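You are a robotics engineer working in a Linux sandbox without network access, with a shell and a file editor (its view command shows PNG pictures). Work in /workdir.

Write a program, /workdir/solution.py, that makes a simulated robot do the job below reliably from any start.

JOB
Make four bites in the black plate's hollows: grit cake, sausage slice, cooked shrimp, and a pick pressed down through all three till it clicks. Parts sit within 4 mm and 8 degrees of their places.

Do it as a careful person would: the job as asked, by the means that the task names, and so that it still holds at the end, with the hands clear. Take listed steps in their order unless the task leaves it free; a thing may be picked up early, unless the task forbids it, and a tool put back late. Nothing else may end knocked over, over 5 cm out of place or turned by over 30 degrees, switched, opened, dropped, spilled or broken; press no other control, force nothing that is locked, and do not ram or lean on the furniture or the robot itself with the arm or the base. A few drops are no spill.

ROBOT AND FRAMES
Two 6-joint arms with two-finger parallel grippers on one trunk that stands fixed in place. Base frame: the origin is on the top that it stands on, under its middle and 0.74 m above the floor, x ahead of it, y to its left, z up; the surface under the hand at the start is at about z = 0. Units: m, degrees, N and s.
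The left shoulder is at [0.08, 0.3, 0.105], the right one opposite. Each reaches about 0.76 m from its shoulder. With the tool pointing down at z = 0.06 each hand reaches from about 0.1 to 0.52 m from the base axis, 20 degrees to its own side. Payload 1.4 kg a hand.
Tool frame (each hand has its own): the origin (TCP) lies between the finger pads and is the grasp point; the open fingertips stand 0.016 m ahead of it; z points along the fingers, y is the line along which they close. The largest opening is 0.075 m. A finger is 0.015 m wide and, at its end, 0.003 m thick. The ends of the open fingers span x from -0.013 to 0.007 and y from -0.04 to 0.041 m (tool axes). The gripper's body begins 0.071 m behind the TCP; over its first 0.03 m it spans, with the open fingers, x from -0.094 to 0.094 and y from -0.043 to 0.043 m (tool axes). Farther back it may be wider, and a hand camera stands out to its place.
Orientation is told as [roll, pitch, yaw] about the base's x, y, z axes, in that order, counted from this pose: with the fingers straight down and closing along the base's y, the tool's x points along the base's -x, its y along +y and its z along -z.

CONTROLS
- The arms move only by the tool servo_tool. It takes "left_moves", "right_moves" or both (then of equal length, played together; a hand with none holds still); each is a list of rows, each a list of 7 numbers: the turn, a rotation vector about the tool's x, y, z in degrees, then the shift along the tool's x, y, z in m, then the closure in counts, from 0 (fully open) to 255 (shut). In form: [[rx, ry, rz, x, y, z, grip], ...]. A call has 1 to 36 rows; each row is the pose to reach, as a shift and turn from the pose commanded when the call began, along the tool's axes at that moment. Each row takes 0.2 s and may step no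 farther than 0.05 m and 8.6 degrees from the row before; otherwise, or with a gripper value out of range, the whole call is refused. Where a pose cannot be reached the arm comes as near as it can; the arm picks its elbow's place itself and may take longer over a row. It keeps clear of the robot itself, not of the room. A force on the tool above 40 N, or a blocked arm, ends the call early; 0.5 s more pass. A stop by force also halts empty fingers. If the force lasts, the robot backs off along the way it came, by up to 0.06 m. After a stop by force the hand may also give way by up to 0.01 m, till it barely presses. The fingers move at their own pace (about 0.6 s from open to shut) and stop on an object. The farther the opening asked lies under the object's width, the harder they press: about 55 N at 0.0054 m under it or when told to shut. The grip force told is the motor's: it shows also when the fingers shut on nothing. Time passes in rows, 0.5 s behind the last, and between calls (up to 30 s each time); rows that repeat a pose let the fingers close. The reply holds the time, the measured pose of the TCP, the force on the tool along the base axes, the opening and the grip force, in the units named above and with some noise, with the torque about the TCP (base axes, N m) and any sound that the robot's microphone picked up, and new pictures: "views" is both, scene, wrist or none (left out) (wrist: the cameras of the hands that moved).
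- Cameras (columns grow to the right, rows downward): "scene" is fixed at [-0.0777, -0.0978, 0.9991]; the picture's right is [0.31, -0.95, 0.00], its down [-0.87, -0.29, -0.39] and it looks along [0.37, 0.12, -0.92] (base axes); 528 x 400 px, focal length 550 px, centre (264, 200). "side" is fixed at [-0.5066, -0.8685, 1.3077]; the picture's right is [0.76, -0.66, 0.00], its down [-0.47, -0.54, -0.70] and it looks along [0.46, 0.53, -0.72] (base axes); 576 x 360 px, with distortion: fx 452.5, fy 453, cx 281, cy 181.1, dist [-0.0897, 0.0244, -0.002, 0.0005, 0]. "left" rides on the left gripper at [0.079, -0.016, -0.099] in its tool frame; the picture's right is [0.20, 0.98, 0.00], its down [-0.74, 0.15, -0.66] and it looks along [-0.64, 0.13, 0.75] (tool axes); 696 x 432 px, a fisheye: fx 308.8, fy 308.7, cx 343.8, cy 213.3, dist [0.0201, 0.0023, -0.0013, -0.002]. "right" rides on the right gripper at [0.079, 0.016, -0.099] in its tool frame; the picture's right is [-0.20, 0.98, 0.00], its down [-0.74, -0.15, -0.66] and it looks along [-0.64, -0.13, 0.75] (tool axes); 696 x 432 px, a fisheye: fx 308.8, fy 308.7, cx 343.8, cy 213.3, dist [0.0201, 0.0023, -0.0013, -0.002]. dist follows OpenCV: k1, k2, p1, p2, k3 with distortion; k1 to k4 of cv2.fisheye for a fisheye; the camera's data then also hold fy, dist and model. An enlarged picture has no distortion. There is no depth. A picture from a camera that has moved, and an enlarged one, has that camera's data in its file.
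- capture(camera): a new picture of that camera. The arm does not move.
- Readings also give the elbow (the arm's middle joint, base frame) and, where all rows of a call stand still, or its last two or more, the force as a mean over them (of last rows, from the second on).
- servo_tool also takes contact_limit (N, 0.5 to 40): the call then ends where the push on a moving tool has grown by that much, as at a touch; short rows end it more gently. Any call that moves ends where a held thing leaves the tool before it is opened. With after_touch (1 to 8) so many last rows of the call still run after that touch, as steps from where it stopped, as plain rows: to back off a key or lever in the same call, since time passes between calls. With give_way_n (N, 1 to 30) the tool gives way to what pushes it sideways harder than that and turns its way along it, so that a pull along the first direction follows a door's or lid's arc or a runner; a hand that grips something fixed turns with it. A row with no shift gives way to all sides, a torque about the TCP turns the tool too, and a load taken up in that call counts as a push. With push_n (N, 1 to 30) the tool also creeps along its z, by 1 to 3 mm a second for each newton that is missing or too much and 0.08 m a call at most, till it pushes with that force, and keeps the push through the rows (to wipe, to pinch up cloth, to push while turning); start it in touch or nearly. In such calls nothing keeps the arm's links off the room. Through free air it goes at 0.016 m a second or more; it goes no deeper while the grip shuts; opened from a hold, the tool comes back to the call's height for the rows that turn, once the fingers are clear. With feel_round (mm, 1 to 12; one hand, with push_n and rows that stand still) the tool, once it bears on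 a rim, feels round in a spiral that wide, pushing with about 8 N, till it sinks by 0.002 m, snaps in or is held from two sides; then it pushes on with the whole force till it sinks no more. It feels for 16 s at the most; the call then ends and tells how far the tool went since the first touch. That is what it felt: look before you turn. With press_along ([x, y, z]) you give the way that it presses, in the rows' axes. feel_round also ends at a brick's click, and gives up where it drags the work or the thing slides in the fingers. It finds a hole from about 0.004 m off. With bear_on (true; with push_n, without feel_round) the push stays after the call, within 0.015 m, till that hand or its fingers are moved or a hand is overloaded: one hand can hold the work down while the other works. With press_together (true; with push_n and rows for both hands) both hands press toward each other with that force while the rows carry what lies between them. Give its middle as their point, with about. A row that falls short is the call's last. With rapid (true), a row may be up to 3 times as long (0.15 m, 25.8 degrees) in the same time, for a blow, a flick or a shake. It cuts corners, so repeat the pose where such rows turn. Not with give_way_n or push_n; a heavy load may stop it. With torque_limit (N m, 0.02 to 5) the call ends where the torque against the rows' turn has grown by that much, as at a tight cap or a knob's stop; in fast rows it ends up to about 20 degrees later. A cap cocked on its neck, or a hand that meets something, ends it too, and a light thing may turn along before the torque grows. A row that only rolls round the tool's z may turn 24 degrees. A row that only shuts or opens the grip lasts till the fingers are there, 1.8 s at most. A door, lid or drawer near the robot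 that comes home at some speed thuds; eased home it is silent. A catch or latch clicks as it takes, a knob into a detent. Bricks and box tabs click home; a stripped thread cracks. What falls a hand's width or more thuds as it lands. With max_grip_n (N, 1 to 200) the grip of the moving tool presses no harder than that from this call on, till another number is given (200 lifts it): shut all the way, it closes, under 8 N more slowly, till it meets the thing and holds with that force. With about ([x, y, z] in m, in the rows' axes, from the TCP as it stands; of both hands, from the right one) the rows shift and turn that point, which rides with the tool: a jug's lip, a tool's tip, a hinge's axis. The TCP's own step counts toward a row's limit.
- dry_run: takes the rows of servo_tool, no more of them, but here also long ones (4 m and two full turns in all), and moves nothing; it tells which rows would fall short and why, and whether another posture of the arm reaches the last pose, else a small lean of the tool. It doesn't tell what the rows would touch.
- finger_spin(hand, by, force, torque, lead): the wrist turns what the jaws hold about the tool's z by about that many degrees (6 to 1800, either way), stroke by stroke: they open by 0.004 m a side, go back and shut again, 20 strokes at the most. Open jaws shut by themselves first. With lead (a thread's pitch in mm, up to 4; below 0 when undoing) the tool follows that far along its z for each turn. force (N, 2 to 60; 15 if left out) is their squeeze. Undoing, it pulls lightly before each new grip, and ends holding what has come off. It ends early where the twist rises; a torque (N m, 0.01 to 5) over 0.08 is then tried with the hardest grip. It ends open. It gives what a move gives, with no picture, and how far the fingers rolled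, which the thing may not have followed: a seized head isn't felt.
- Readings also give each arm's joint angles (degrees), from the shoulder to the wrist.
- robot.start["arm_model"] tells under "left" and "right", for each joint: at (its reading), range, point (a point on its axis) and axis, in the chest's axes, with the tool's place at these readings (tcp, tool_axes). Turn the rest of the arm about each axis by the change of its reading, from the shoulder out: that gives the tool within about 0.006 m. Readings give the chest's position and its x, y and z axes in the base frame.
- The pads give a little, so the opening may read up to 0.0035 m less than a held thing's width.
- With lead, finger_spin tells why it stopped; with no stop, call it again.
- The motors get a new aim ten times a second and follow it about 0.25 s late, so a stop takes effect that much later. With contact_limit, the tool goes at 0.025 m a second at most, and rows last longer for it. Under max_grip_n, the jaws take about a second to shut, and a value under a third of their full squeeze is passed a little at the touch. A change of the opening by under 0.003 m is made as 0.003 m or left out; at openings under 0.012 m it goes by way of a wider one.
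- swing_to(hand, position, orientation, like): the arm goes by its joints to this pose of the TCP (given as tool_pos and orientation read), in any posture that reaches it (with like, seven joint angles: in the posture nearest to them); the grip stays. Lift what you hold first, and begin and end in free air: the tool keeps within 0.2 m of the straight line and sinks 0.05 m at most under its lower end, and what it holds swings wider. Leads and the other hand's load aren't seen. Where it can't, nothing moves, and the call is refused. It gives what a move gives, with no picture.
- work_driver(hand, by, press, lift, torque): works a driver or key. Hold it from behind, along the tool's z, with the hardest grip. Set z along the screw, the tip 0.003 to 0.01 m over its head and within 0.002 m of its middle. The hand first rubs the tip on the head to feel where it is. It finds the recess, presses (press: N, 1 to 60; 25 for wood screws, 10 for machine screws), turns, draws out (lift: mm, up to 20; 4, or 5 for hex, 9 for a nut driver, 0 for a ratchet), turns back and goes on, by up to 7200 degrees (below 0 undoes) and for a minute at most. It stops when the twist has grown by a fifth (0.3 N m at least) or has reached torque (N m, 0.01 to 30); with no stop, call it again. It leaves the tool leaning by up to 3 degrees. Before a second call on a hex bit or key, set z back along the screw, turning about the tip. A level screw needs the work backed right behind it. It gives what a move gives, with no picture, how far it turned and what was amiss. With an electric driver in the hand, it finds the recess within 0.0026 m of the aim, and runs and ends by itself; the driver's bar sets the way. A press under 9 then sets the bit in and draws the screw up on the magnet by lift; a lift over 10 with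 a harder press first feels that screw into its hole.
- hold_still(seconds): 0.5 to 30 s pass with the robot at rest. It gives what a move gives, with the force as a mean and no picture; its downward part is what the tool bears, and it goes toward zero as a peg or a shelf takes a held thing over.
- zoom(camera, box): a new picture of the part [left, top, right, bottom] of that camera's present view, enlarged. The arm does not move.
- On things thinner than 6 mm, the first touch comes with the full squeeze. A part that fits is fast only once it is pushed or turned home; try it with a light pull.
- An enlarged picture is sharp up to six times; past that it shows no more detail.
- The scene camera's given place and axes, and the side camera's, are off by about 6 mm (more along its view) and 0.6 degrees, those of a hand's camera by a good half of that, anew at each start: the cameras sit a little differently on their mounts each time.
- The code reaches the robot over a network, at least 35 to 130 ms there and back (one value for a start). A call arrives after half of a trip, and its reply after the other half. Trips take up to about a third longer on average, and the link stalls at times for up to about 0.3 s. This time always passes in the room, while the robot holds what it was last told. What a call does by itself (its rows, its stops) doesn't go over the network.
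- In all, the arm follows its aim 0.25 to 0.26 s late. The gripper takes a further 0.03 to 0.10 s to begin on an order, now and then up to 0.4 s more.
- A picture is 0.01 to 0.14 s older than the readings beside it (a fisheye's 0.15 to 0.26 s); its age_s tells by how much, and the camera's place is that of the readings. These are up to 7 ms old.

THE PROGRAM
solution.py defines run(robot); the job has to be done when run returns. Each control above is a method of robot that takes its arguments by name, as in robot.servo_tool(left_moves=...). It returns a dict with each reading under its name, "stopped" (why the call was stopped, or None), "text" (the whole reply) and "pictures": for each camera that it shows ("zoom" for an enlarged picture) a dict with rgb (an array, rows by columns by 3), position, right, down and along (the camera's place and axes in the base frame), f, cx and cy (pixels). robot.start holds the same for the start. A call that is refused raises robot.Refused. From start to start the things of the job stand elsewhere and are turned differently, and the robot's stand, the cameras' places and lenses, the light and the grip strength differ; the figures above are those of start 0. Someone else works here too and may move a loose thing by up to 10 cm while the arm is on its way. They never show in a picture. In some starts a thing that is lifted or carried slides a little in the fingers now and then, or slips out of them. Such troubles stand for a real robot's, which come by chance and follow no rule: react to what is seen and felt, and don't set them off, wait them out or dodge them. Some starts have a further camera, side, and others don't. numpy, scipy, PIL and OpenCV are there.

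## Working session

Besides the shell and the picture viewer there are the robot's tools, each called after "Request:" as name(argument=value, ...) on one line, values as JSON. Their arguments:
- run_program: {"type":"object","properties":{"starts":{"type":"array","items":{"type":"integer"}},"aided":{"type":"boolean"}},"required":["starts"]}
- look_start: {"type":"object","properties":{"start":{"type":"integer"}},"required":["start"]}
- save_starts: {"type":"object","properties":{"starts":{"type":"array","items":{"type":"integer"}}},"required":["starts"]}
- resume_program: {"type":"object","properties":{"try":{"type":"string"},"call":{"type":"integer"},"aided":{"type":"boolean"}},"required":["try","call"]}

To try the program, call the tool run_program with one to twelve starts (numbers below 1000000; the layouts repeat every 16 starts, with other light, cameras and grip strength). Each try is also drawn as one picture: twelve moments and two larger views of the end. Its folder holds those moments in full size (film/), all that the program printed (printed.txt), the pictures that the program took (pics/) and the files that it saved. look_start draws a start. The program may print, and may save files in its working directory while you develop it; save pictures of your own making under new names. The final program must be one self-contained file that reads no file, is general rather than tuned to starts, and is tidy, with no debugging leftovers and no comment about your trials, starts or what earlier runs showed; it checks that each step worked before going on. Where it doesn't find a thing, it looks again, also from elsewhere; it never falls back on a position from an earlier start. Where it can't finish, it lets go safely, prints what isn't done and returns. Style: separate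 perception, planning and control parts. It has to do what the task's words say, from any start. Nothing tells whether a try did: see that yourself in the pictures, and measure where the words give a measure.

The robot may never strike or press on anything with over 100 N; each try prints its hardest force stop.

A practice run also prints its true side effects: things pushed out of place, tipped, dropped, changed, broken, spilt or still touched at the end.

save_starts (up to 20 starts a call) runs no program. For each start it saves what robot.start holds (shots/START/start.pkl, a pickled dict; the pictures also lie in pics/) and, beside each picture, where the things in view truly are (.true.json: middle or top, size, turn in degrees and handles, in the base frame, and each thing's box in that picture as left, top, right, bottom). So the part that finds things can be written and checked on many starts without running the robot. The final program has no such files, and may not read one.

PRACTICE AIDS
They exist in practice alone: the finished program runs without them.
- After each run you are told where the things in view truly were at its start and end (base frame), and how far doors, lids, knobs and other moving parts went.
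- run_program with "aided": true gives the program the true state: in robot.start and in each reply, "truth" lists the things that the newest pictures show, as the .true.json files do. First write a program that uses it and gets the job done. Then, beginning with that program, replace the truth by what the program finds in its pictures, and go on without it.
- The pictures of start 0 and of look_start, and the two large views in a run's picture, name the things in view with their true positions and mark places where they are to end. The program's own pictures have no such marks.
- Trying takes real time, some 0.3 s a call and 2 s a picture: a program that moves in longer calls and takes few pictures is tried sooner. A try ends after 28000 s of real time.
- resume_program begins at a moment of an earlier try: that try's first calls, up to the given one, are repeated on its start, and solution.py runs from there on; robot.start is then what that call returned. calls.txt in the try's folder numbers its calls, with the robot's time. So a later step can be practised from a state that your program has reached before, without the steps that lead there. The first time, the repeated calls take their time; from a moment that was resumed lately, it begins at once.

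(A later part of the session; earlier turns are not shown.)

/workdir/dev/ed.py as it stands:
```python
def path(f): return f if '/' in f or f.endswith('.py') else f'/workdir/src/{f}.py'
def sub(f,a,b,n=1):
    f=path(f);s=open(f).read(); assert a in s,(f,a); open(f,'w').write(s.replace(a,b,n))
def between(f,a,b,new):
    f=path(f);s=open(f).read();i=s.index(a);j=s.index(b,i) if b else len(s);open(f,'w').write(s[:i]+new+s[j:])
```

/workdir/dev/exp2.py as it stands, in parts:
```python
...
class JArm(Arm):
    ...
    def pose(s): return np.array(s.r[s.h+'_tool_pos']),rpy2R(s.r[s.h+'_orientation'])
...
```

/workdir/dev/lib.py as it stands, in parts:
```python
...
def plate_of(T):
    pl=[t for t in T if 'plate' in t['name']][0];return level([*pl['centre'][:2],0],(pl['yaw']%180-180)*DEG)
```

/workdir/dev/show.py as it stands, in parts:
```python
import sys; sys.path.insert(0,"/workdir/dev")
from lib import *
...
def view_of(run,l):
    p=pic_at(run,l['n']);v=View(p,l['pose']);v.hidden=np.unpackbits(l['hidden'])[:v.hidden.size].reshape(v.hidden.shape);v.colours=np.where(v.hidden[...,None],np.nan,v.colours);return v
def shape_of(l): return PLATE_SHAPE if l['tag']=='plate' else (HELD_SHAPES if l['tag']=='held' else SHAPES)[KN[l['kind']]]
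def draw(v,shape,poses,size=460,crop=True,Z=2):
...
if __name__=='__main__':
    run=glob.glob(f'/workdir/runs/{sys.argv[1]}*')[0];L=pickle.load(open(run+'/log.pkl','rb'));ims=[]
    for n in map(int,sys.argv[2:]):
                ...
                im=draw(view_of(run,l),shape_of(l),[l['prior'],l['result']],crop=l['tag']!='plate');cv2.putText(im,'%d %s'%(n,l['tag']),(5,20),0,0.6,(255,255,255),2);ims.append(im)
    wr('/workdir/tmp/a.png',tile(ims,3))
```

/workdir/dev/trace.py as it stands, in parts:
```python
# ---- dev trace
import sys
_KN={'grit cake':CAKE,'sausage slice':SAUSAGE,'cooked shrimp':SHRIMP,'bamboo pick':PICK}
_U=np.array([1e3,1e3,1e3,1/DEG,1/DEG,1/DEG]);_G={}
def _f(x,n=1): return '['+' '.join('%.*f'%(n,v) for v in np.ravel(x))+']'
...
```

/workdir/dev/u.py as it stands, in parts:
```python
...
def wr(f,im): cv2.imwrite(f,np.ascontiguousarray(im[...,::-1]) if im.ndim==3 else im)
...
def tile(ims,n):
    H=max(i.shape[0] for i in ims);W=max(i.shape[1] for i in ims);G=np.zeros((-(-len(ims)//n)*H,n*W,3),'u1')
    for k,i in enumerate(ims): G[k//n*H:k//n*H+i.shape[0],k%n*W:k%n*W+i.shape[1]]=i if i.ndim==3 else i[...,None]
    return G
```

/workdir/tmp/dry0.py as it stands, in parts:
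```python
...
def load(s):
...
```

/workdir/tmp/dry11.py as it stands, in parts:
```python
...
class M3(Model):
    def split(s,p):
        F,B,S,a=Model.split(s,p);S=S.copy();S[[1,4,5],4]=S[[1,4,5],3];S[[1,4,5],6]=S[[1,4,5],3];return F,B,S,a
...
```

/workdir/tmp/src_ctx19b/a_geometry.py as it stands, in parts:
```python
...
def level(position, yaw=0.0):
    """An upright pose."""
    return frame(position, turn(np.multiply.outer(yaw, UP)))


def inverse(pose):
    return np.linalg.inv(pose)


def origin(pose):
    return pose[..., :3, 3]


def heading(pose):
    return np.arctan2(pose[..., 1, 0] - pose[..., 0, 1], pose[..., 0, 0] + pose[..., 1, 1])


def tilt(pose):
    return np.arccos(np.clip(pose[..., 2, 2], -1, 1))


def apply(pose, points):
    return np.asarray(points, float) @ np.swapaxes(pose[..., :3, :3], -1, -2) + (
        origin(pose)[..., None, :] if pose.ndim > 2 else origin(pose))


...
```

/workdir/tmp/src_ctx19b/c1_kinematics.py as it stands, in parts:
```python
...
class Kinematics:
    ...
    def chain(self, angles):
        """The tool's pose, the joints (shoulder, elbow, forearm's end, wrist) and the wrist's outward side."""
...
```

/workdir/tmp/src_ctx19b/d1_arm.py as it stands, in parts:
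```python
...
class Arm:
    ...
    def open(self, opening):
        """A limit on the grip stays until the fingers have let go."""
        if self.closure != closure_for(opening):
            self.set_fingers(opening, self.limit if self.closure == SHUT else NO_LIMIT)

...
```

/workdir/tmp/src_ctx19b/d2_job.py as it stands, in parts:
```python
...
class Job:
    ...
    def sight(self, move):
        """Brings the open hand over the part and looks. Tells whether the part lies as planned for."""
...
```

Request:
run_program(starts=[1000,1001,1002,1003,1004,1005,1006,1007,1008,1009,1010,1011])

```text
start 1000: the program ran to its end; ended at 880 s after 641 calls; force stops 0; side effects: none; picture: runs/085_start1000/film.png
truly, at the start (base frame, m): long stoneware plate middle [0.27, 0.046, 0.006], turned -91.0 degrees; grit cake middle [0.179, 0.139, 0.01], turned -91.0 degrees; sausage slice middle [0.107, 0.18, 0.005], turned -83.0 degrees; cooked shrimp middle [0.414, 0.187, 0.011], turned -76.0 degrees; grit cake middle [0.385, 0.37, 0.01], turned -55.0 degrees; sausage slice middle [0.53, 0.321, 0.005], turned -72.0 degrees; cooked shrimp middle [0.42, 0.109, 0.011], turned 14.0 degrees; grit cake middle [0.308, 0.275, 0.01], turned 75.0 degrees; sausage slice middle [0.322, -0.314, 0.005], turned -175.0 degrees; cooked shrimp middle [0.424, 0.033, 0.011], turned 129.0 degrees; grit cake middle [0.222, 0.263, 0.01], turned 120.0 degrees; sausage slice middle [0.11, 0.059, 0.005], turned 126.0 degrees; cooked shrimp middle [0.428, -0.046, 0.011], turned -156.0 degrees; bamboo pick middle [0.272, -0.162, 0.044], turned -99.0 degrees; bamboo pick middle [0.317, -0.169, 0.044], turned -99.0 degrees; bamboo pick middle [0.362, -0.176, 0.044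], turned -99.0 degrees
truly, at the end (base frame, m): long stoneware plate middle [0.27, 0.046, 0.006], turned -91.0 degrees; grit cake middle [0.271, 0.085, 0.017], turned -148.0 degrees; sausage slice middle [0.274, 0.163, 0.032], turned -74.0 degrees; cooked shrimp middle [0.272, 0.085, 0.044], turned 27.0 degrees; grit cake middle [0.269, 0.008, 0.017], turned -126.0 degrees; sausage slice middle [0.27, 0.085, 0.032], turned 163.0 degrees; cooked shrimp middle [0.275, 0.162, 0.044], turned 29.0 degrees; grit cake middle [0.274, 0.162, 0.017], turned 48.0 degrees; sausage slice middle [0.269, 0.007, 0.032], turned -123.0 degrees; cooked shrimp middle [0.268, -0.07, 0.044], turned 29.0 degrees; grit cake middle [0.268, -0.07, 0.017], turned 149.0 degrees; sausage slice middle [0.268, -0.071, 0.032], turned 129.0 degrees; cooked shrimp middle [0.271, 0.006, 0.044], turned 26.0 degrees; bamboo pick middle [0.274, 0.162, 0.05], turned -72.0 degrees; bamboo pick middle [0.268, -0.07, 0.05], turned -83.0 degrees; bamboo pick middle [0.269, 0.008, 0.05], turned -75.0 degrees
Bite 1: done.
Bite 2: done.
Bite 3: done.
Bite 4: done.

start 1001: the program ran to its end; ended at 884 s after 597 calls; force stops 0; side effects: none; picture: runs/085_start1001/film.png
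truly, at the start (base frame, m): long stoneware plate middle [0.315, 0.142, 0.006], turned -93.0 degrees; grit cake middle [0.268, 0.388, 0.01], turned 85.0 degrees; sausage slice middle [0.413, 0.363, 0.005], turned -118.0 degrees; cooked shrimp middle [0.429, 0.212, 0.011], turned -76.0 degrees; grit cake middle [0.319, 0.482, 0.01], turned -4.0 degrees; sausage slice middle [0.602, 0.391, 0.005], turned 36.0 degrees; cooked shrimp middle [0.435, 0.134, 0.011], turned 14.0 degrees; grit cake middle [0.129, 0.176, 0.01], turned 35.0 degrees; sausage slice middle [0.214, 0.035, 0.005], turned 49.0 degrees; cooked shrimp middle [0.44, 0.058, 0.011], turned 129.0 degrees; grit cake middle [0.214, 0.483, 0.01], turned 110.0 degrees; sausage slice middle [0.458, -0.263, 0.005], turned -138.0 degrees; cooked shrimp middle [0.444, -0.021, 0.011], turned -156.0 degrees; bamboo pick middle [0.266, -0.138, 0.044], turned -81.0 degrees; bamboo pick middle [0.311, -0.131, 0.044], turned -81.0 degrees; bamboo pick middle [0.357, -0.124, 0.044], turned -81.0 degrees
truly, at the end (base frame, m): long stoneware plate middle [0.315, 0.142, 0.006], turned -93.0 degrees; grit cake middle [0.31, 0.026, 0.017], turned 18.0 degrees; sausage slice middle [0.312, 0.103, 0.032], turned -166.0 degrees; cooked shrimp middle [0.314, 0.103, 0.044], turned 26.0 degrees; grit cake middle [0.312, 0.103, 0.017], turned -72.0 degrees; sausage slice middle [0.321, 0.258, 0.032], turned -8.0 degrees; cooked shrimp middle [0.321, 0.258, 0.044], turned 26.0 degrees; grit cake middle [0.321, 0.258, 0.017], turned 111.0 degrees; sausage slice middle [0.318, 0.181, 0.032], turned 60.0 degrees; cooked shrimp middle [0.311, 0.025, 0.044], turned 27.0 degrees; grit cake middle [0.317, 0.181, 0.017], turned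 43.0 degrees; sausage slice middle [0.31, 0.025, 0.032], turned -96.0 degrees; cooked shrimp middle [0.318, 0.182, 0.044], turned 26.0 degrees; bamboo pick middle [0.317, 0.181, 0.05], turned -33.0 degrees; bamboo pick middle [0.321, 0.258, 0.05], turned -46.0 degrees; bamboo pick middle [0.312, 0.103, 0.05], turned -46.0 degrees
Bite 1: done.
Bite 2: done.
Bite 3: done.
Bite 4: done.

start 1002: the program ran to its end; ended at 989 s after 747 calls; force stops 0; side effects: none; picture: runs/085_start1002/film.png
truly, at the start (base frame, m): long stoneware plate middle [0.312, 0.102, 0.006], turned -91.0 degrees; grit cake middle [0.12, 0.061, 0.01], turned -157.0 degrees; sausage slice middle [0.499, 0.37, 0.005], turned 165.0 degrees; cooked shrimp middle [0.435, 0.238, 0.011], turned -72.0 degrees; grit cake middle [0.608, 0.382, 0.01], turned -63.0 degrees; sausage slice middle [0.373, 0.441, 0.005], turned 173.0 degrees; cooked shrimp middle [0.448, 0.161, 0.011], turned 18.0 degrees; grit cake middle [0.207, 0.198, 0.01], turned -53.0 degrees; sausage slice middle [0.137, -0.172, 0.005], turned 26.0 degrees; cooked shrimp middle [0.458, 0.085, 0.011], turned 133.0 degrees; grit cake middle [0.305, 0.363, 0.01], turned -21.0 degrees; sausage slice middle [0.182, -0.04, 0.005], turned 154.0 degrees; cooked shrimp middle [0.469, 0.008, 0.011], turned -152.0 degrees; bamboo pick middle [0.36, -0.175, 0.044], turned -79.0 degrees; bamboo pick middle [0.405, -0.166, 0.044], turned -79.0 degrees; bamboo pick middle [0.45, -0.157, 0.044], turned -79.0 degrees
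truly, at the end (base frame, m): long stoneware plate middle [0.312, 0.102, 0.006], turned -91.0 degrees; grit cake middle [0.312, 0.063, 0.017], turned -159.0 degrees; sausage slice middle [0.313, 0.063, 0.032], turned 138.0 degrees; cooked shrimp middle [0.313, 0.141, 0.044], turned 27.0 degrees; grit cake middle [0.311, -0.015, 0.017], turned -69.0 degrees; sausage slice middle [0.313, 0.141, 0.032], turned 111.0 degrees; cooked shrimp middle [0.313, 0.064, 0.044], turned 28.0 degrees; grit cake middle [0.312, 0.141, 0.017], turned -71.0 degrees; sausage slice middle [0.31, -0.015, 0.032], turned 49.0 degrees; cooked shrimp middle [0.315, 0.218, 0.044], turned 28.0 degrees; grit cake middle [0.314, 0.219, 0.017], turned -33.0 degrees; sausage slice middle [0.315, 0.219, 0.032], turned -117.0 degrees; cooked shrimp middle [0.311, -0.017, 0.044], turned 27.0 degrees; bamboo pick middle [0.314, 0.219, 0.05], turned -37.0 degrees; bamboo pick middle [0.311, -0.015, 0.05], turned -48.0 degrees; bamboo pick middle [0.312, 0.063, 0.05], turned -31.0 degrees
Bite 1: done.
Bite 2: done.
Bite 3: done.
Bite 4: done.

start 1003: the program ran to its end; ended at 1101 s after 742 calls; force stops 0; side effects: none; picture: runs/085_start1003/film.png
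truly, at the start (base frame, m): long stoneware plate middle [0.297, -0.121, 0.006], turned -91.0 degrees; grit cake middle [0.072, 0.121, 0.01], turned 5.0 degrees; sausage slice middle [0.257, 0.2, 0.005], turned 128.0 degrees; cooked shrimp middle [0.474, 0.054, 0.011], turned -89.0 degrees; grit cake middle [0.465, 0.225, 0.01], turned -17.0 degrees; sausage slice middle [0.363, 0.315, 0.005], turned -137.0 degrees; cooked shrimp middle [0.462, -0.023, 0.011], turned 1.0 degrees; grit cake middle [0.188, -0.139, 0.01], turned -38.0 degrees; sausage slice middle [0.132, -0.38, 0.005], turned 30.0 degrees; cooked shrimp middle [0.449, -0.099, 0.011], turned 116.0 degrees; grit cake middle [0.169, 0.206, 0.01], turned 176.0 degrees; sausage slice middle [0.43, -0.505, 0.005], turned 161.0 degrees; cooked shrimp middle [0.435, -0.176, 0.011], turned -169.0 degrees; bamboo pick middle [0.243, -0.406, 0.044], turned -88.0 degrees; bamboo pick middle [0.289, -0.404, 0.044], turned -88.0 degrees; bamboo pick middle [0.335, -0.403, 0.044], turned -88.0 degrees
truly, at the end (base frame, m): long stoneware plate middle [0.297, -0.121, 0.006], turned -91.0 degrees; grit cake middle [0.298, -0.083, 0.017], turned 3.0 degrees; sausage slice middle [0.298, -0.082, 0.032], turned 90.0 degrees; cooked shrimp middle [0.298, -0.083, 0.044], turned 27.0 degrees; grit cake middle [0.296, -0.161, 0.017], turned -63.0 degrees; sausage slice middle [0.302, -0.004, 0.032], turned -149.0 degrees; cooked shrimp middle [0.295, -0.239, 0.044], turned 26.0 degrees; grit cake middle [0.295, -0.239, 0.017], turned -75.0 degrees; sausage slice middle [0.296, -0.239, 0.032], turned 116.0 degrees; cooked shrimp middle [0.298, -0.161, 0.044], turned 28.0 degrees; grit cake middle [0.301, -0.004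, 0.017], turned 133.0 degrees; sausage slice middle [0.297, -0.161, 0.032], turned -141.0 degrees; cooked shrimp middle [0.301, -0.004, 0.044], turned 27.0 degrees; bamboo pick middle [0.296, -0.161, 0.05], turned -43.0 degrees; bamboo pick middle [0.301, -0.004, 0.05], turned -20.0 degrees; bamboo pick middle [0.298, -0.083, 0.05], turned -26.0 degrees
Bite 1: done.
Bite 2: done.
Bite 3: done.
Bite 4: done.

start 1004: the program ran to its end; ended at 1315 s after 867 calls; force stops 0; side effects: none; picture: runs/085_start1004/film.png
truly, at the start (base frame, m): long stoneware plate middle [0.201, 0.051, 0.006], turned 122.0 degrees; grit cake middle [0.201, 0.282, 0.01], turned -52.0 degrees; sausage slice middle [0.524, 0.362, 0.005], turned 37.0 degrees; cooked shrimp middle [0.445, 0.225, 0.011], turned -82.0 degrees; grit cake middle [0.4, 0.477, 0.01], turned -151.0 degrees; sausage slice middle [0.282, 0.459, 0.005], turned 41.0 degrees; cooked shrimp middle [0.444, 0.147, 0.011], turned 8.0 degrees; grit cake middle [0.376, 0.344, 0.01], turned 67.0 degrees; sausage slice middle [0.528, -0.187, 0.005], turned -36.0 degrees; cooked shrimp middle [0.44, 0.07, 0.011], turned 123.0 degrees; grit cake middle [0.601, 0.357, 0.01], turned -169.0 degrees; sausage slice middle [0.172, -0.156, 0.005], turned -130.0 degrees; cooked shrimp middle [0.437, -0.008, 0.011], turned -162.0 degrees; bamboo pick middle [0.311, -0.186, 0.044], turned -89.0 degrees; bamboo pick middle [0.357, -0.186, 0.044], turned -89.0 degrees; bamboo pick middle [0.403, -0.185, 0.044], turned -89.0 degrees
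truly, at the end (base frame, m): long stoneware plate middle [0.201, 0.051, 0.006], turned 122.0 degrees; grit cake middle [0.181, 0.085, 0.017], turned -142.0 degrees; sausage slice middle [0.263, -0.048, 0.032], turned -39.0 degrees; cooked shrimp middle [0.141, 0.149, 0.044], turned 63.0 degrees; grit cake middle [0.223, 0.019, 0.017], turned 131.0 degrees; sausage slice middle [0.141, 0.15, 0.032], turned -37.0 degrees; cooked shrimp middle [0.181, 0.085, 0.044], turned 59.0 degrees; grit cake middle [0.264, -0.048, 0.017], turned -3.0 degrees; sausage slice middle [0.181, 0.086, 0.032], turned -12.0 degrees; cooked shrimp middle [0.265, -0.049, 0.044], turned 61.0 degrees; grit cake middle [0.141, 0.149, 0.017], turned 4.0 degrees; sausage slice middle [0.223, 0.018, 0.032], turned -139.0 degrees; cooked shrimp middle [0.222, 0.017, 0.044], turned 61.0 degrees; bamboo pick middle [0.141, 0.149, 0.05], turned -22.0 degrees; bamboo pick middle [0.264, -0.048, 0.05], turned -74.0 degrees; bamboo pick middle [0.181, 0.085, 0.05], turned -44.0 degrees
Setback: the left arm stopped: out of reach.
Bite 1: done.
Bite 2: done.
Bite 3: done.
Bite 4: done.

start 1005: the program ran to its end; ended at 913 s after 640 calls; force stops 0; side effects: none; picture: runs/085_start1005/film.png
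truly, at the start (base frame, m): long stoneware plate middle [0.291, -0.115, 0.006], turned -86.0 degrees; grit cake middle [0.2, 0.246, 0.01], turned -44.0 degrees; sausage slice middle [0.308, 0.132, 0.005], turned 93.0 degrees; cooked shrimp middle [0.445, 0.098, 0.011], turned -76.0 degrees; grit cake middle [0.111, 0.131, 0.01], turned -89.0 degrees; sausage slice middle [0.409, 0.255, 0.005], turned 70.0 degrees; cooked shrimp middle [0.452, 0.02, 0.011], turned 14.0 degrees; grit cake middle [0.202, 0.147, 0.01], turned 37.0 degrees; sausage slice middle [0.235, -0.38, 0.005], turned -64.0 degrees; cooked shrimp middle [0.457, -0.057, 0.011], turned 129.0 degrees; grit cake middle [0.481, 0.328, 0.01], turned 83.0 degrees; sausage slice middle [0.176, -0.067, 0.005], turned 162.0 degrees; cooked shrimp middle [0.462, -0.135, 0.011], turned -156.0 degrees; bamboo pick middle [0.349, -0.361, 0.044], turned -118.0 degrees; bamboo pick middle [0.39, -0.383, 0.044], turned -118.0 degrees; bamboo pick middle [0.431, -0.404, 0.044], turned -118.0 degrees
truly, at the end (base frame, m): long stoneware plate middle [0.291, -0.115, 0.006], turned -86.0 degrees; grit cake middle [0.283, 0.003, 0.017], turned -102.0 degrees; sausage slice middle [0.289, -0.077, 0.032], turned 65.0 degrees; cooked shrimp middle [0.289, -0.077, 0.044], turned 32.0 degrees; grit cake middle [0.3, -0.232, 0.017], turned -77.0 degrees; sausage slice middle [0.283, 0.003, 0.032], turned 31.0 degrees; cooked shrimp middle [0.299, -0.232, 0.044], turned 32.0 degrees; grit cake middle [0.294, -0.154, 0.017], turned 4.0 degrees; sausage slice middle [0.293, -0.153, 0.032], turned 23.0 degrees; cooked shrimp middle [0.294, -0.153, 0.044], turned 32.0 degrees; grit cake middle [0.289, -0.077, 0.017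], turned 51.0 degrees; sausage slice middle [0.299, -0.232, 0.032], turned 139.0 degrees; cooked shrimp middle [0.284, 0.002, 0.044], turned 33.0 degrees; bamboo pick middle [0.294, -0.154, 0.05], turned -77.0 degrees; bamboo pick middle [0.283, 0.003, 0.05], turned -33.0 degrees; bamboo pick middle [0.3, -0.232, 0.05], turned -87.0 degrees
Bite 1: done.
Bite 2: done.
Bite 3: done.
Bite 4: done.

start 1006: the program ran to its end; ended at 801 s after 553 calls; force stops 0; side effects: none; picture: runs/085_start1006/film.png
truly, at the start (base frame, m): long stoneware plate middle [0.333, 0.044, 0.006], turned -89.0 degrees; grit cake middle [0.072, 0.133, 0.01], turned 27.0 degrees; sausage slice middle [0.564, 0.268, 0.005], turned -180.0 degrees; cooked shrimp middle [0.472, 0.151, 0.011], turned -81.0 degrees; grit cake middle [0.47, 0.261, 0.01], turned 6.0 degrees; sausage slice middle [0.392, 0.323, 0.005], turned -116.0 degrees; cooked shrimp middle [0.472, 0.073, 0.011], turned 9.0 degrees; grit cake middle [0.2, 0.104, 0.01], turned 173.0 degrees; sausage slice middle [0.057, -0.119, 0.005], turned 37.0 degrees; cooked shrimp middle [0.47, -0.004, 0.011], turned 124.0 degrees; grit cake middle [0.288, 0.294, 0.01], turned -16.0 degrees; sausage slice middle [0.37, -0.352, 0.005], turned 8.0 degrees; cooked shrimp middle [0.467, -0.082, 0.011], turned -161.0 degrees; bamboo pick middle [0.252, -0.161, 0.044], turned -98.0 degrees; bamboo pick middle [0.298, -0.168, 0.044], turned -98.0 degrees; bamboo pick middle [0.343, -0.175, 0.044], turned -98.0 degrees
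truly, at the end (base frame, m): long stoneware plate middle [0.333, 0.044, 0.006], turned -89.0 degrees; grit cake middle [0.333, 0.083, 0.017], turned 35.0 degrees; sausage slice middle [0.333, 0.082, 0.032], turned 159.0 degrees; cooked shrimp middle [0.333, 0.082, 0.044], turned 30.0 degrees; grit cake middle [0.332, 0.161, 0.017], turned -13.0 degrees; sausage slice middle [0.332, 0.161, 0.032], turned -146.0 degrees; cooked shrimp middle [0.331, 0.16, 0.044], turned 30.0 degrees; grit cake middle [0.335, -0.073, 0.017], turned 146.0 degrees; sausage slice middle [0.335, -0.073, 0.032], turned 91.0 degrees; cooked shrimp middle [0.335, -0.073, 0.044], turned 29.0 degrees; grit cake middle [0.334, 0.005, 0.017], turned -61.0 degrees; sausage slice middle [0.334, 0.005, 0.032], turned 67.0 degrees; cooked shrimp middle [0.334, 0.005, 0.044], turned 29.0 degrees; bamboo pick middle [0.332, 0.161, 0.05], turned -52.0 degrees; bamboo pick middle [0.335, -0.073, 0.05], turned -93.0 degrees; bamboo pick middle [0.334, 0.005, 0.05], turned -74.0 degrees
Bite 1: done.
Bite 2: done.
Bite 3: done.
Bite 4: done.

start 1007: the program ran to its end; ended at 1050 s after 696 calls; force stops 0; side effects: none; picture: runs/085_start1007/film.png
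truly, at the start (base frame, m): long stoneware plate middle [0.205, 0.079, 0.006], turned -84.0 degrees; grit cake middle [0.065, 0.465, 0.01], turned -43.0 degrees; sausage slice middle [-0.029, 0.32, 0.005], turned -78.0 degrees; cooked shrimp middle [0.367, 0.249, 0.011], turned -85.0 degrees; grit cake middle [0.238, 0.444, 0.01], turned -86.0 degrees; sausage slice middle [0.563, 0.392, 0.005], turned -164.0 degrees; cooked shrimp middle [0.361, 0.171, 0.011], turned 5.0 degrees; grit cake middle [0.298, 0.357, 0.01], turned 32.0 degrees; sausage slice middle [0.073, 0.116, 0.005], turned -66.0 degrees; cooked shrimp middle [0.354, 0.095, 0.011], turned 120.0 degrees; grit cake middle [0.354, 0.528, 0.01], turned -81.0 degrees; sausage slice middle [0.209, -0.22, 0.005], turned 180.0 degrees; cooked shrimp middle [0.346, 0.017, 0.011], turned -165.0 degrees; bamboo pick middle [0.314, -0.183, 0.044], turned -81.0 degrees; bamboo pick middle [0.36, -0.175, 0.044], turned -81.0 degrees; bamboo pick middle [0.405, -0.168, 0.044], turned -81.0 degrees
truly, at the end (base frame, m): long stoneware plate middle [0.205, 0.079, 0.006], turned -84.0 degrees; grit cake middle [0.202, 0.119, 0.017], turned -158.0 degrees; sausage slice middle [0.201, 0.118, 0.032], turned 118.0 degrees; cooked shrimp middle [0.211, 0.039, 0.044], turned 36.0 degrees; grit cake middle [0.21, 0.041, 0.017], turned -170.0 degrees; sausage slice middle [0.21, 0.04, 0.032], turned 142.0 degrees; cooked shrimp middle [0.192, 0.196, 0.044], turned 35.0 degrees; grit cake middle [0.217, -0.036, 0.017], turned -60.0 degrees; sausage slice middle [0.193, 0.196, 0.032], turned -30.0 degrees; cooked shrimp middle [0.202, 0.118, 0.044], turned 34.0 degrees; grit cake middle [0.193, 0.196, 0.017],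 turned -91.0 degrees; sausage slice middle [0.218, -0.036, 0.032], turned -127.0 degrees; cooked shrimp middle [0.218, -0.037, 0.044], turned 39.0 degrees; bamboo pick middle [0.193, 0.196, 0.05], turned -31.0 degrees; bamboo pick middle [0.21, 0.041, 0.05], turned -35.0 degrees; bamboo pick middle [0.217, -0.036, 0.05], turned -45.0 degrees
Setback: a sausage slice is no longer where it was.
Bite 1: done.
Bite 2: done.
Bite 3: done.
Bite 4: done.

start 1008: the program ran to its end; ended at 962 s after 680 calls; force stops 0; side effects: none; picture: runs/085_start1008/film.png
truly, at the start (base frame, m): long stoneware plate middle [0.274, 0.011, 0.006], turned -92.0 degrees; grit cake middle [0.212, 0.391, 0.01], turned 170.0 degrees; sausage slice middle [0.097, 0.176, 0.005], turned -150.0 degrees; cooked shrimp middle [0.407, 0.193, 0.011], turned -83.0 degrees; grit cake middle [0.114, 0.072, 0.01], turned 99.0 degrees; sausage slice middle [0.378, 0.432, 0.005], turned -38.0 degrees; cooked shrimp middle [0.404, 0.115, 0.011], turned 7.0 degrees; grit cake middle [0.249, 0.272, 0.01], turned -54.0 degrees; sausage slice middle [0.161, -0.103, 0.005], turned -109.0 degrees; cooked shrimp middle [0.399, 0.039, 0.011], turned 122.0 degrees; grit cake middle [-0.003, 0.154, 0.01], turned -169.0 degrees; sausage slice middle [0.157, -0.295, 0.005], turned -13.0 degrees; cooked shrimp middle [0.393, -0.04, 0.011], turned -163.0 degrees; bamboo pick middle [0.245, -0.213, 0.044], turned -123.0 degrees; bamboo pick middle [0.283, -0.238, 0.044], turned -123.0 degrees; bamboo pick middle [0.322, -0.263, 0.044], turned -123.0 degrees
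truly, at the end (base frame, m): long stoneware plate middle [0.274, 0.011, 0.006], turned -92.0 degrees; grit cake middle [0.279, 0.128, 0.017], turned 69.0 degrees; sausage slice middle [0.279, 0.129, 0.032], turned 149.0 degrees; cooked shrimp middle [0.28, 0.128, 0.044], turned 28.0 degrees; grit cake middle [0.274, -0.028, 0.017], turned 106.0 degrees; sausage slice middle [0.275, 0.05, 0.032], turned -107.0 degrees; cooked shrimp middle [0.275, -0.028, 0.044], turned 27.0 degrees; grit cake middle [0.271, -0.105, 0.017], turned 141.0 degrees; sausage slice middle [0.274, -0.028, 0.032], turned -123.0 degrees; cooked shrimp middle [0.269, -0.105, 0.044], turned 26.0 degrees; grit cake middle [0.276, 0.05, 0.017], turned -128.0 degrees; sausage slice middle [0.271, -0.106, 0.032], turned 8.0 degrees; cooked shrimp middle [0.275, 0.049, 0.044], turned 26.0 degrees; bamboo pick middle [0.271, -0.105, 0.05], turned -101.0 degrees; bamboo pick middle [0.274, -0.028, 0.05], turned -86.0 degrees; bamboo pick middle [0.276, 0.05, 0.05], turned -78.0 degrees
Bite 1: done.
Bite 2: done.
Bite 3: done.
Bite 4: done.

start 1009: the program ran to its end; ended at 830 s after 598 calls; force stops 0; side effects: none; picture: runs/085_start1009/film.png
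truly, at the start (base frame, m): long stoneware plate middle [0.271, -0.075, 0.006], turned -92.0 degrees; grit cake middle [0.065, 0.146, 0.01], turned -45.0 degrees; sausage slice middle [0.392, 0.276, 0.005], turned -129.0 degrees; cooked shrimp middle [0.406, 0.034, 0.011], turned -75.0 degrees; grit cake middle [0.284, 0.254, 0.01], turned 34.0 degrees; sausage slice middle [0.477, 0.253, 0.005], turned -11.0 degrees; cooked shrimp middle [0.415, -0.044, 0.011], turned 15.0 degrees; grit cake middle [0.405, 0.159, 0.01], turned 113.0 degrees; sausage slice middle [0.13, -0.066, 0.005], turned -106.0 degrees; cooked shrimp middle [0.421, -0.12, 0.011], turned 130.0 degrees; grit cake middle [0.137, 0.037, 0.01], turned -50.0 degrees; sausage slice middle [0.137, -0.161, 0.005], turned -157.0 degrees; cooked shrimp middle [0.428, -0.198, 0.011], turned -155.0 degrees; bamboo pick middle [0.245, -0.339, 0.044], turned -98.0 degrees; bamboo pick middle [0.291, -0.345, 0.044], turned -98.0 degrees; bamboo pick middle [0.337, -0.352, 0.044], turned -98.0 degrees
truly, at the end (base frame, m): long stoneware plate middle [0.271, -0.075, 0.006], turned -92.0 degrees; grit cake middle [0.27, -0.115, 0.017], turned -7.0 degrees; sausage slice middle [0.272, -0.036, 0.032], turned -167.0 degrees; cooked shrimp middle [0.273, -0.036, 0.044], turned 27.0 degrees; grit cake middle [0.277, 0.041, 0.017], turned -3.0 degrees; sausage slice middle [0.276, 0.042, 0.032], turned 23.0 degrees; cooked shrimp middle [0.267, -0.192, 0.044], turned 26.0 degrees; grit cake middle [0.272, -0.036, 0.017], turned 81.0 degrees; sausage slice middle [0.267, -0.191, 0.032], turned -150.0 degrees; cooked shrimp middle [0.27, -0.116, 0.044], turned 27.0 degrees; grit cake middle [0.267, -0.192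, 0.017], turned -98.0 degrees; sausage slice middle [0.27, -0.115, 0.032], turned -151.0 degrees; cooked shrimp middle [0.275, 0.042, 0.044], turned 27.0 degrees; bamboo pick middle [0.267, -0.192, 0.05], turned -54.0 degrees; bamboo pick middle [0.272, -0.036, 0.05], turned -42.0 degrees; bamboo pick middle [0.27, -0.115, 0.05], turned -52.0 degrees
Setback: a sausage slice is no longer where it was.
Bite 1: done.
Bite 2: done.
Bite 3: done.
Bite 4: done.

start 1010: the program ran to its end; ended at 944 s after 659 calls; force stops 0; side effects: none; picture: runs/085_start1010/film.png
truly, at the start (base frame, m): long stoneware plate middle [0.306, 0.217, 0.006], turned 85.0 degrees; grit cake middle [0.326, 0.456, 0.01], turned -145.0 degrees; sausage slice middle [0.413, 0.502, 0.005], turned 13.0 degrees; cooked shrimp middle [0.441, 0.272, 0.011], turned -74.0 degrees; grit cake middle [0.108, 0.49, 0.01], turned -94.0 degrees; sausage slice middle [0.501, 0.574, 0.005], turned 38.0 degrees; cooked shrimp middle [0.45, 0.194, 0.011], turned 16.0 degrees; grit cake middle [0.162, 0.168, 0.01], turned 36.0 degrees; sausage slice middle [0.16, 0.247, 0.005], turned 80.0 degrees; cooked shrimp middle [0.458, 0.118, 0.011], turned 131.0 degrees; grit cake middle [0.159, 0.343, 0.01], turned 119.0 degrees; sausage slice middle [0.249, -0.028, 0.005], turned 10.0 degrees; cooked shrimp middle [0.466, 0.04, 0.011], turned -154.0 degrees; bamboo pick middle [0.381, -0.082, 0.044], turned -89.0 degrees; bamboo pick middle [0.427, -0.081, 0.044], turned -89.0 degrees; bamboo pick middle [0.473, -0.08, 0.044], turned -89.0 degrees
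truly, at the end (base frame, m): long stoneware plate middle [0.306, 0.217, 0.006], turned 85.0 degrees; grit cake middle [0.315, 0.333, 0.017], turned -167.0 degrees; sausage slice middle [0.315, 0.333, 0.032], turned -8.0 degrees; cooked shrimp middle [0.315, 0.333, 0.044], turned 24.0 degrees; grit cake middle [0.308, 0.256, 0.017], turned -175.0 degrees; sausage slice middle [0.297, 0.101, 0.032], turned -32.0 degrees; cooked shrimp middle [0.303, 0.177, 0.044], turned 26.0 degrees; grit cake middle [0.297, 0.101, 0.017], turned 31.0 degrees; sausage slice middle [0.309, 0.256, 0.032], turned 35.0 degrees; cooked shrimp middle [0.311, 0.255, 0.044], turned 28.0 degrees; grit cake middle [0.302, 0.176, 0.017], turned 28.0 degrees; sausage slice middle [0.303, 0.177, 0.032], turned 45.0 degrees; cooked shrimp middle [0.296, 0.1, 0.044], turned 25.0 degrees; bamboo pick middle [0.308, 0.256, 0.05], turned -44.0 degrees; bamboo pick middle [0.315, 0.333, 0.05], turned -62.0 degrees; bamboo pick middle [0.297, 0.101, 0.05], turned -57.0 degrees
Setback: the shrimp has left the fingers.
Bite 1: done.
Bite 2: done.
Bite 3: done.
Bite 4: done.

start 1011: the program ran to its end; ended at 893 s after 597 calls; force stops 0; side effects: none; picture: runs/085_start1011/film.png
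truly, at the start (base frame, m): long stoneware plate middle [0.197, 0.023, 0.006], turned -87.0 degrees; grit cake middle [0.339, 0.359, 0.01], turned 1.0 degrees; sausage slice middle [0.496, 0.322, 0.005], turned 147.0 degrees; cooked shrimp middle [0.329, 0.157, 0.011], turned -72.0 degrees; grit cake middle [0.189, 0.343, 0.01], turned -121.0 degrees; sausage slice middle [0.187, 0.238, 0.005], turned -35.0 degrees; cooked shrimp middle [0.341, 0.08, 0.011], turned 18.0 degrees; grit cake middle [0.068, 0.135, 0.01], turned -108.0 degrees; sausage slice middle [0.086, 0.049, 0.005], turned -150.0 degrees; cooked shrimp middle [0.35, 0.004, 0.011], turned 133.0 degrees; grit cake middle [0.317, 0.462, 0.01], turned 35.0 degrees; sausage slice middle [0.007, -0.095, 0.005], turned 85.0 degrees; cooked shrimp middle [0.36, -0.074, 0.011], turned -152.0 degrees; bamboo pick middle [0.229, -0.247, 0.044], turned -68.0 degrees; bamboo pick middle [0.272, -0.229, 0.044], turned -68.0 degrees; bamboo pick middle [0.315, -0.212, 0.044], turned -68.0 degrees
truly, at the end (base frame, m): long stoneware plate middle [0.197, 0.023, 0.006], turned -87.0 degrees; grit cake middle [0.201, -0.014, 0.017], turned -92.0 degrees; sausage slice middle [0.195, 0.062, 0.032], turned 22.0 degrees; cooked shrimp middle [0.2, -0.016, 0.044], turned 32.0 degrees; grit cake middle [0.192, 0.141, 0.017], turned -138.0 degrees; sausage slice middle [0.192, 0.14, 0.032], turned -88.0 degrees; cooked shrimp middle [0.191, 0.14, 0.044], turned 32.0 degrees; grit cake middle [0.205, -0.093, 0.017], turned -112.0 degrees; sausage slice middle [0.201, -0.015, 0.032], turned -93.0 degrees; cooked shrimp middle [0.206, -0.094, 0.044], turned 32.0 degrees; grit cake middle [0.196, 0.063, 0.017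], turned -4.0 degrees; sausage slice middle [0.205, -0.093, 0.032], turned -58.0 degrees; cooked shrimp middle [0.196, 0.061, 0.044], turned 32.0 degrees; bamboo pick middle [0.196, 0.063, 0.05], turned -2.0 degrees; bamboo pick middle [0.192, 0.141, 0.05], turned -8.0 degrees; bamboo pick middle [0.205, -0.093, 0.05], turned -29.0 degrees
Bite 1: done.
Bite 2: done.
Bite 3: done.
Bite 4: done.
```

```bash
cd /workdir; ls runs/085_start1010 runs/085_start1010/film; ls runs/085_start1010/pics | tail -5; grep -n "def tilt" -A4 src/*.py; grep -n "tilt(" src/*.py dev/trace*.py | cut -c1-80
```

```text
runs/085_start1010:
calls.txt
film
film.png
pics
printed.txt
solution.py

runs/085_start1010/film:
00_0s.png
01_37s.png
02_78s.png
03_112s.png
04_161s.png
05_226s.png
06_357s.png
07_493s.png
08_638s.png
09_753s.png
10_882s.png
11_944s.png
709_zoom.png
710_zoom.json
710_zoom.png
711_zoom.json
711_zoom.png
src/a_geometry.py:77:def tilt(pose):
src/a_geometry.py-78-    return np.arccos(np.clip(pose[..., 2, 2], -1, 1))
src/a_geometry.py-79-
src/a_geometry.py-80-
src/a_geometry.py-81-def apply(pose, points):
src/a_geometry.py:77:def tilt(pose):
dev/trace.py:39:    P('  held',part.kind.name[:4],'d(tool)',_f(difference(invers
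```

View /workdir/runs/085_start1010/film.png

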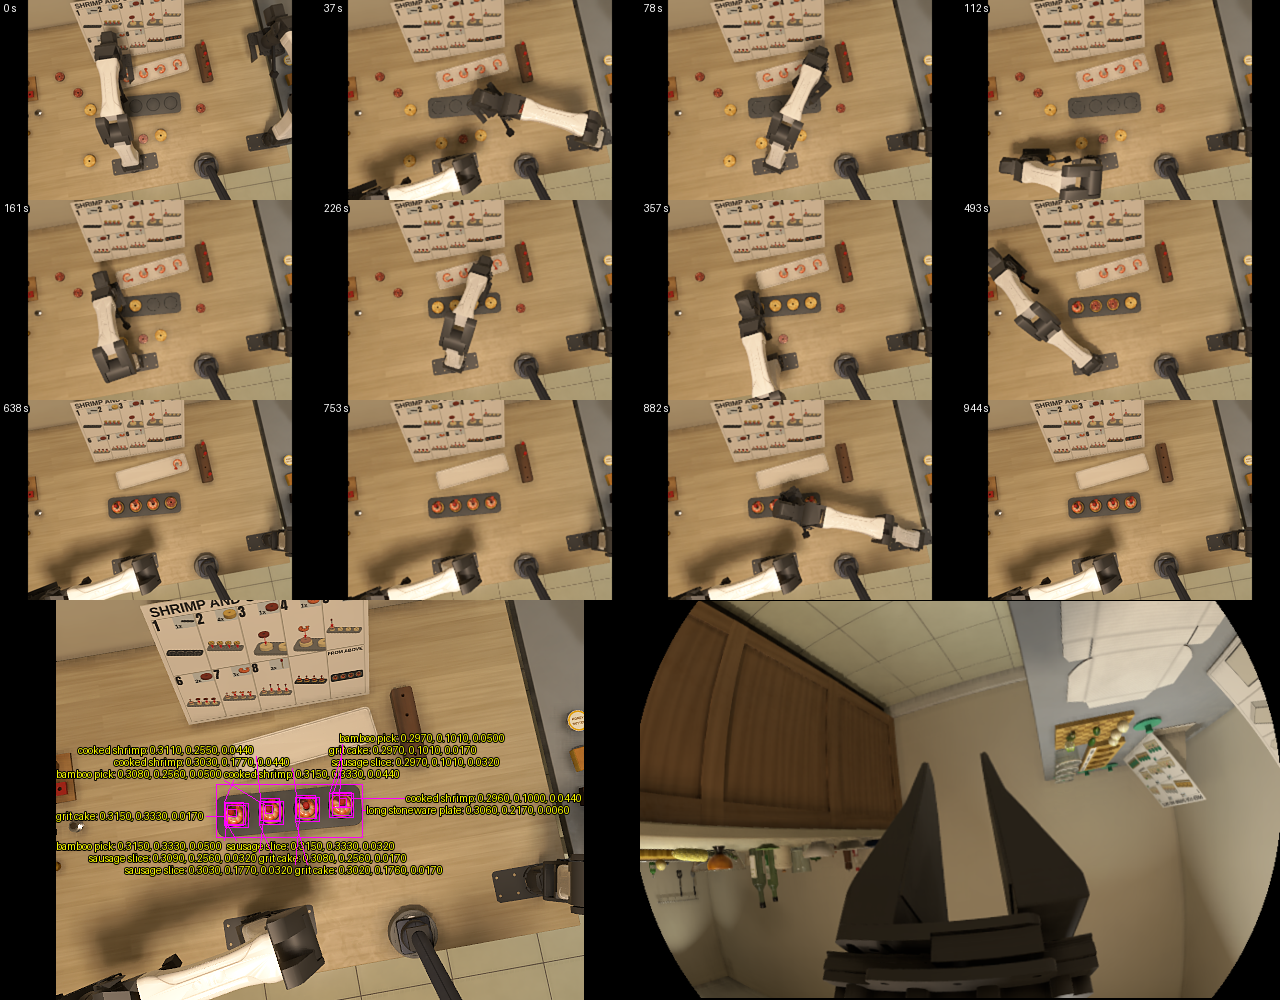

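```bash
cd /workdir && python - <<'EOF'
import sys; sys.path.insert(0,'/workdir/dev')
from ed import *
sub('a_geometry','''def tilt(pose):
    return np.arccos(np.clip(pose[..., 2, 2], -1, 1))


''','')
s=open('dev/trace.py').read()
s=s.replace("import sys\n","import sys\ndef tilt(pose): return np.arccos(np.clip(pose[..., 2, 2], -1, 1))\n",1);open('dev/trace.py','w').write(s)
EOF
cat dev/lib.py | head -30; cat > tmp/sh19.py <<'EOF'
import sys; sys.path.insert(0,"/workdir/dev")
from show import *
run=glob.glob(f'/workdir/runs/{sys.argv[1]}*')[0];L=pickle.load(open(run+'/log.pkl','rb'));ims=[]
for n in map(int,sys.argv[2:]):
    for l in L:
        if l['n']==n and l.get('kind')=='pick':
            im=draw(view_of(run,l),shape_of(l),[l['prior'],l['result']],size=520,Z=4);cv2.putText(im,'%d %s'%(n,l['tag']),(5,20),0,0.6,(255,255,255),2);ims.append(im)
wr('/workdir/tmp/a.png',tile(ims,3))
EOF
python tmp/sh19.py 084_start218 252 260 263 277 295
```

```text
import sys,os; sys.path.insert(0,'/workdir/dev')
import u,pickle,json,glob,time
from u import wr,tile,shot,truth
for f in ['a_geometry','a2_things','b1_view','b0_shapes']+sorted(os.path.basename(f)[:-3] for p in('b[2-9]*','c*','d*') for f in glob.glob(f'/workdir/src/{p}.py')):
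    exec(compile(open(f'/workdir/src/{f}.py').read(),f,'exec'))
def kind_of(t): return {'grit cake':CAKE,'sausage slice':SAUSAGE,'cooked shrimp':SHRIMP,'bamboo pick':PICK}.get(t['name'])
def plate_of(T):
    pl=[t for t in T if 'plate' in t['name']][0];return level([*pl['centre'][:2],0],(pl['yaw']%180-180)*DEG)
```

View /workdir/tmp/a.png

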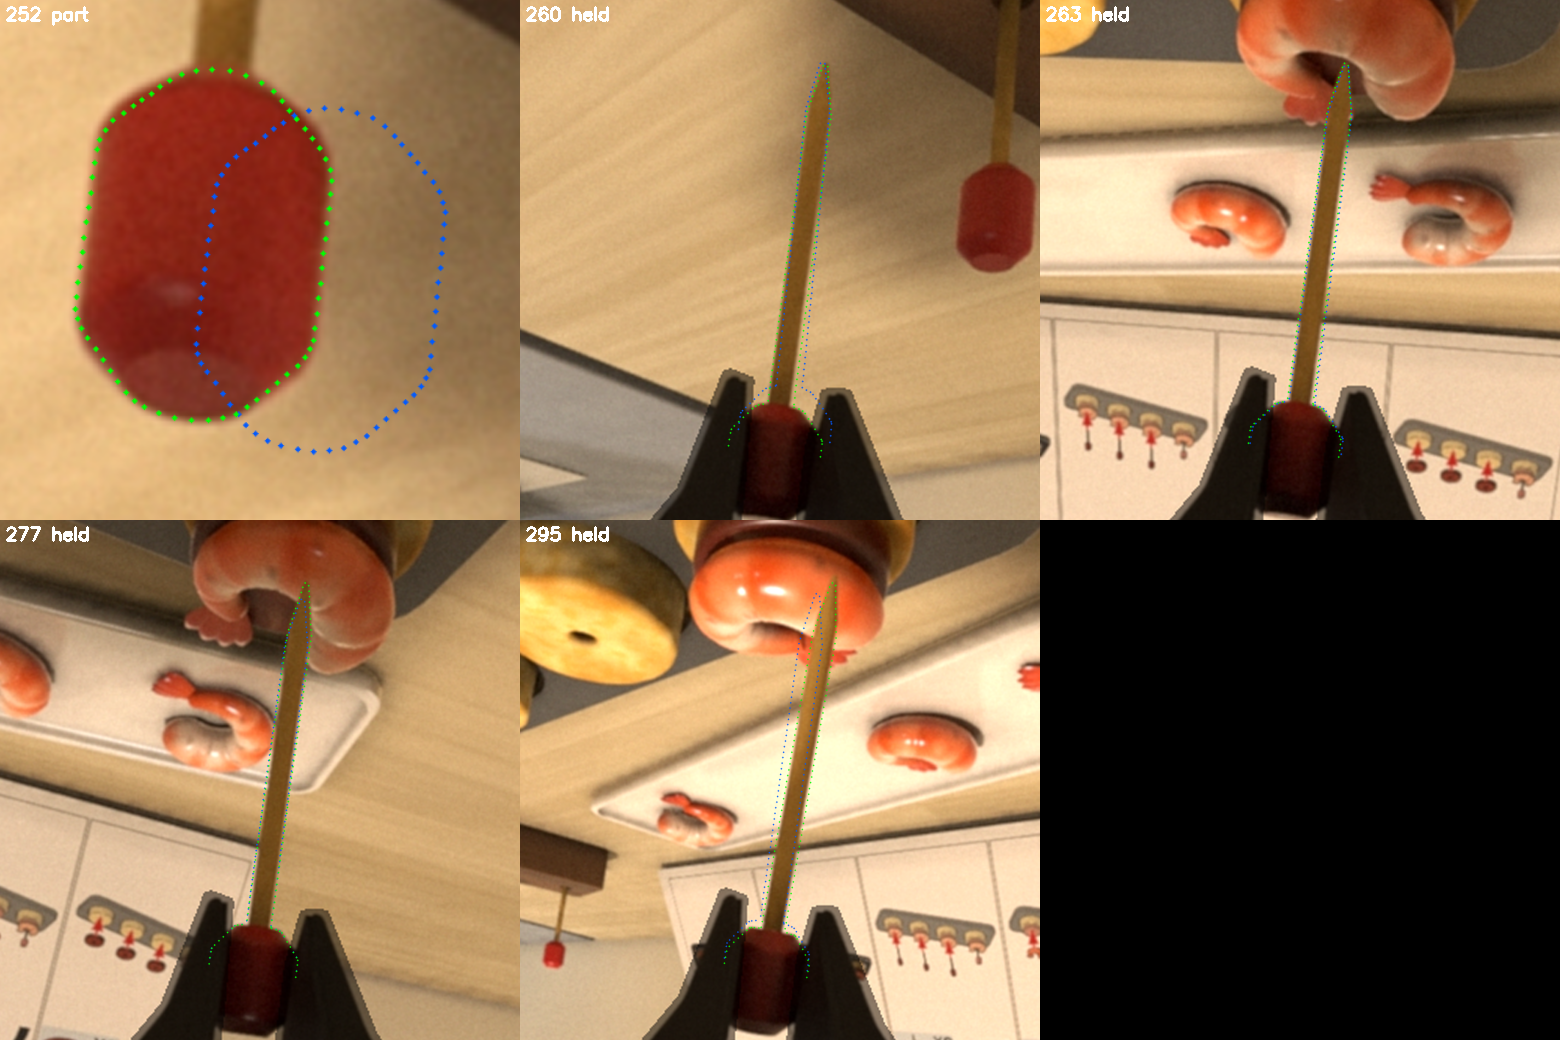

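```bash
cd /workdir && cat > tmp/pickset.py <<'EOF'
# collects, for each pick carried to the plate: sighting, first held view, view over the plate, truth
import sys; sys.path.insert(0,"/workdir/dev")
from show import *
out=[]
for run in sorted(glob.glob('/workdir/runs/0[678]*_*')):
    b=run.split('/')[-1][:3]
    if b<'069' or not os.path.exists(run+'/log.pkl'): continue
    L=pickle.load(open(run+'/log.pkl','rb'))
    calls=open(run+'/calls.txt').read().split('\n');zo=[int(c.split()[0]) for c in calls if c.endswith('zoom')]
    fs=sorted(glob.glob(f'{run}/pics/*_zoom.png'),key=lambda f:int(os.path.basename(f).split('_')[0]))
    if len(fs)!=len(zo): continue
    F=dict(zip(zo,fs));sight=None;chain=[]
    for i,l in enumerate(L):
        if l.get('kind')!='pick': continue
        if l['tag']=='part': sight=l;chain=[]
        elif l['tag']=='held' and l['n'] in F:
            chain.append(l)
            if i+1<len(L) and L[i+1]['tag']=='plate' and L[i+1]['n']==l['n'] and l['truth']:
                T=l['truth'];pl=[t for t in T if 'plate' in t['name']]
                C=[t for t in T if 'pick' in t['name'] and t['foot_top_z'][0]>0.03]
                if not pl or not C or sight['n'] not in F: continue
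                P=L[i+1]['result'];P=level(origin(P),heading(P))
                centre=apply(P@inverse(plate_of(T)),C[0]['centre'])
                pack=lambda e:dict({k:v for k,v in e.items() if k!='truth'},file=F[e['n']])
                out.append(dict(run=run.split('/')[-1],n=l['n'],sight=pack(sight),chain=[pack(e) for e in chain],centre=centre,foot=C[0]['foot_top_z'][0]+origin(P)[2],tilt=C[0].get('tilt') or 0))
pickle.dump(out,open('/workdir/tmp/pickset.pkl','wb'));print(len(out))
print(C[0])
EOF
time python tmp/pickset.py; cat dev/u.py | head -30
```

```text
299
{'name': 'bamboo pick', 'centre': [0.266, -0.115, 0.104], 'size': [0.014, 0.014, 0.078], 'yaw': 15.0, 'tilt': 1, 'foot_top_z': [0.064, 0.143]}
import sys; sys.path.insert(0,'/workdir/dev')
from exp_head import *
import json
def load(f):
    p=json.load(open(f[:-4]+'.json'));p={k:(np.array(v) if isinstance(v,list) else v) for k,v in p.items()}
    p['rgb']=cv2.imread(f)[...,::-1].copy();return p
def rect(pic,c,yaw,w,h,z,res):
    u,v=np.meshgrid(np.arange(-w/2,w/2,res),np.arange(h/2,-h/2,-res))
    a=np.radians(yaw);P=np.stack([c[0]+u*np.cos(a)-v*np.sin(a),c[1]+u*np.sin(a)+v*np.cos(a),z+0*u],-1)
    uv=project(pic,P.reshape(-1,3)).reshape(*u.shape,2).astype('f4')-0.5
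    return cv2.remap(pic['rgb'],uv[...,0],uv[...,1],cv2.INTER_CUBIC)
def wr(f,im): cv2.imwrite(f,np.ascontiguousarray(im[...,::-1]) if im.ndim==3 else im)
J=[0,1,3,4,5,6]
class Kin:
    def __init__(s,start,h):
        m=start['arm_model'][h];s.q0=np.radians(m['at'])[J];s.pt=np.array(m['point'])[J]+[0,0,0.105];s.ax=np.array(m['axis'])[J];s.ax/=np.linalg.norm(s.ax,axis=1)[:,None]
        s.p0=np.array(m['tcp'])+[0,0,0.105];s.R0=Rot.from_matrix(np.array(m['tool_axes']).T).as_matrix()
    def fk(s,q):
        R=np.eye(3);t=np.zeros(3);Jm=np.zeros((6,6));A=[];P=[]
        for i in range(6):
            A.append(R@s.ax[i]);P.append(R@s.pt[i]+t)
            Ri=Rot.from_rotvec(s.ax[i]*(q[i]-s.q0[i])).as_matrix()
            t=t+R@(s.pt[i]-Ri@s.pt[i]);R=R@Ri
        p=R@s.p0+t;A=np.array(A)
        return p,R@s.R0,np.vstack([np.cross(A,p-np.array(P)).T,A.T])
    def ik(s,p,R,q):
        q=q.copy()
        for _ in range(20):
            a,b,Jm=s.fk(q);e=np.r_[p-a,Rot.from_matrix(R@b.T).as_rotvec()]
            q+=np.linalg.solve(Jm,e)
real	0m5.235s
user	0m2.235s
sys	0m0.683s
```

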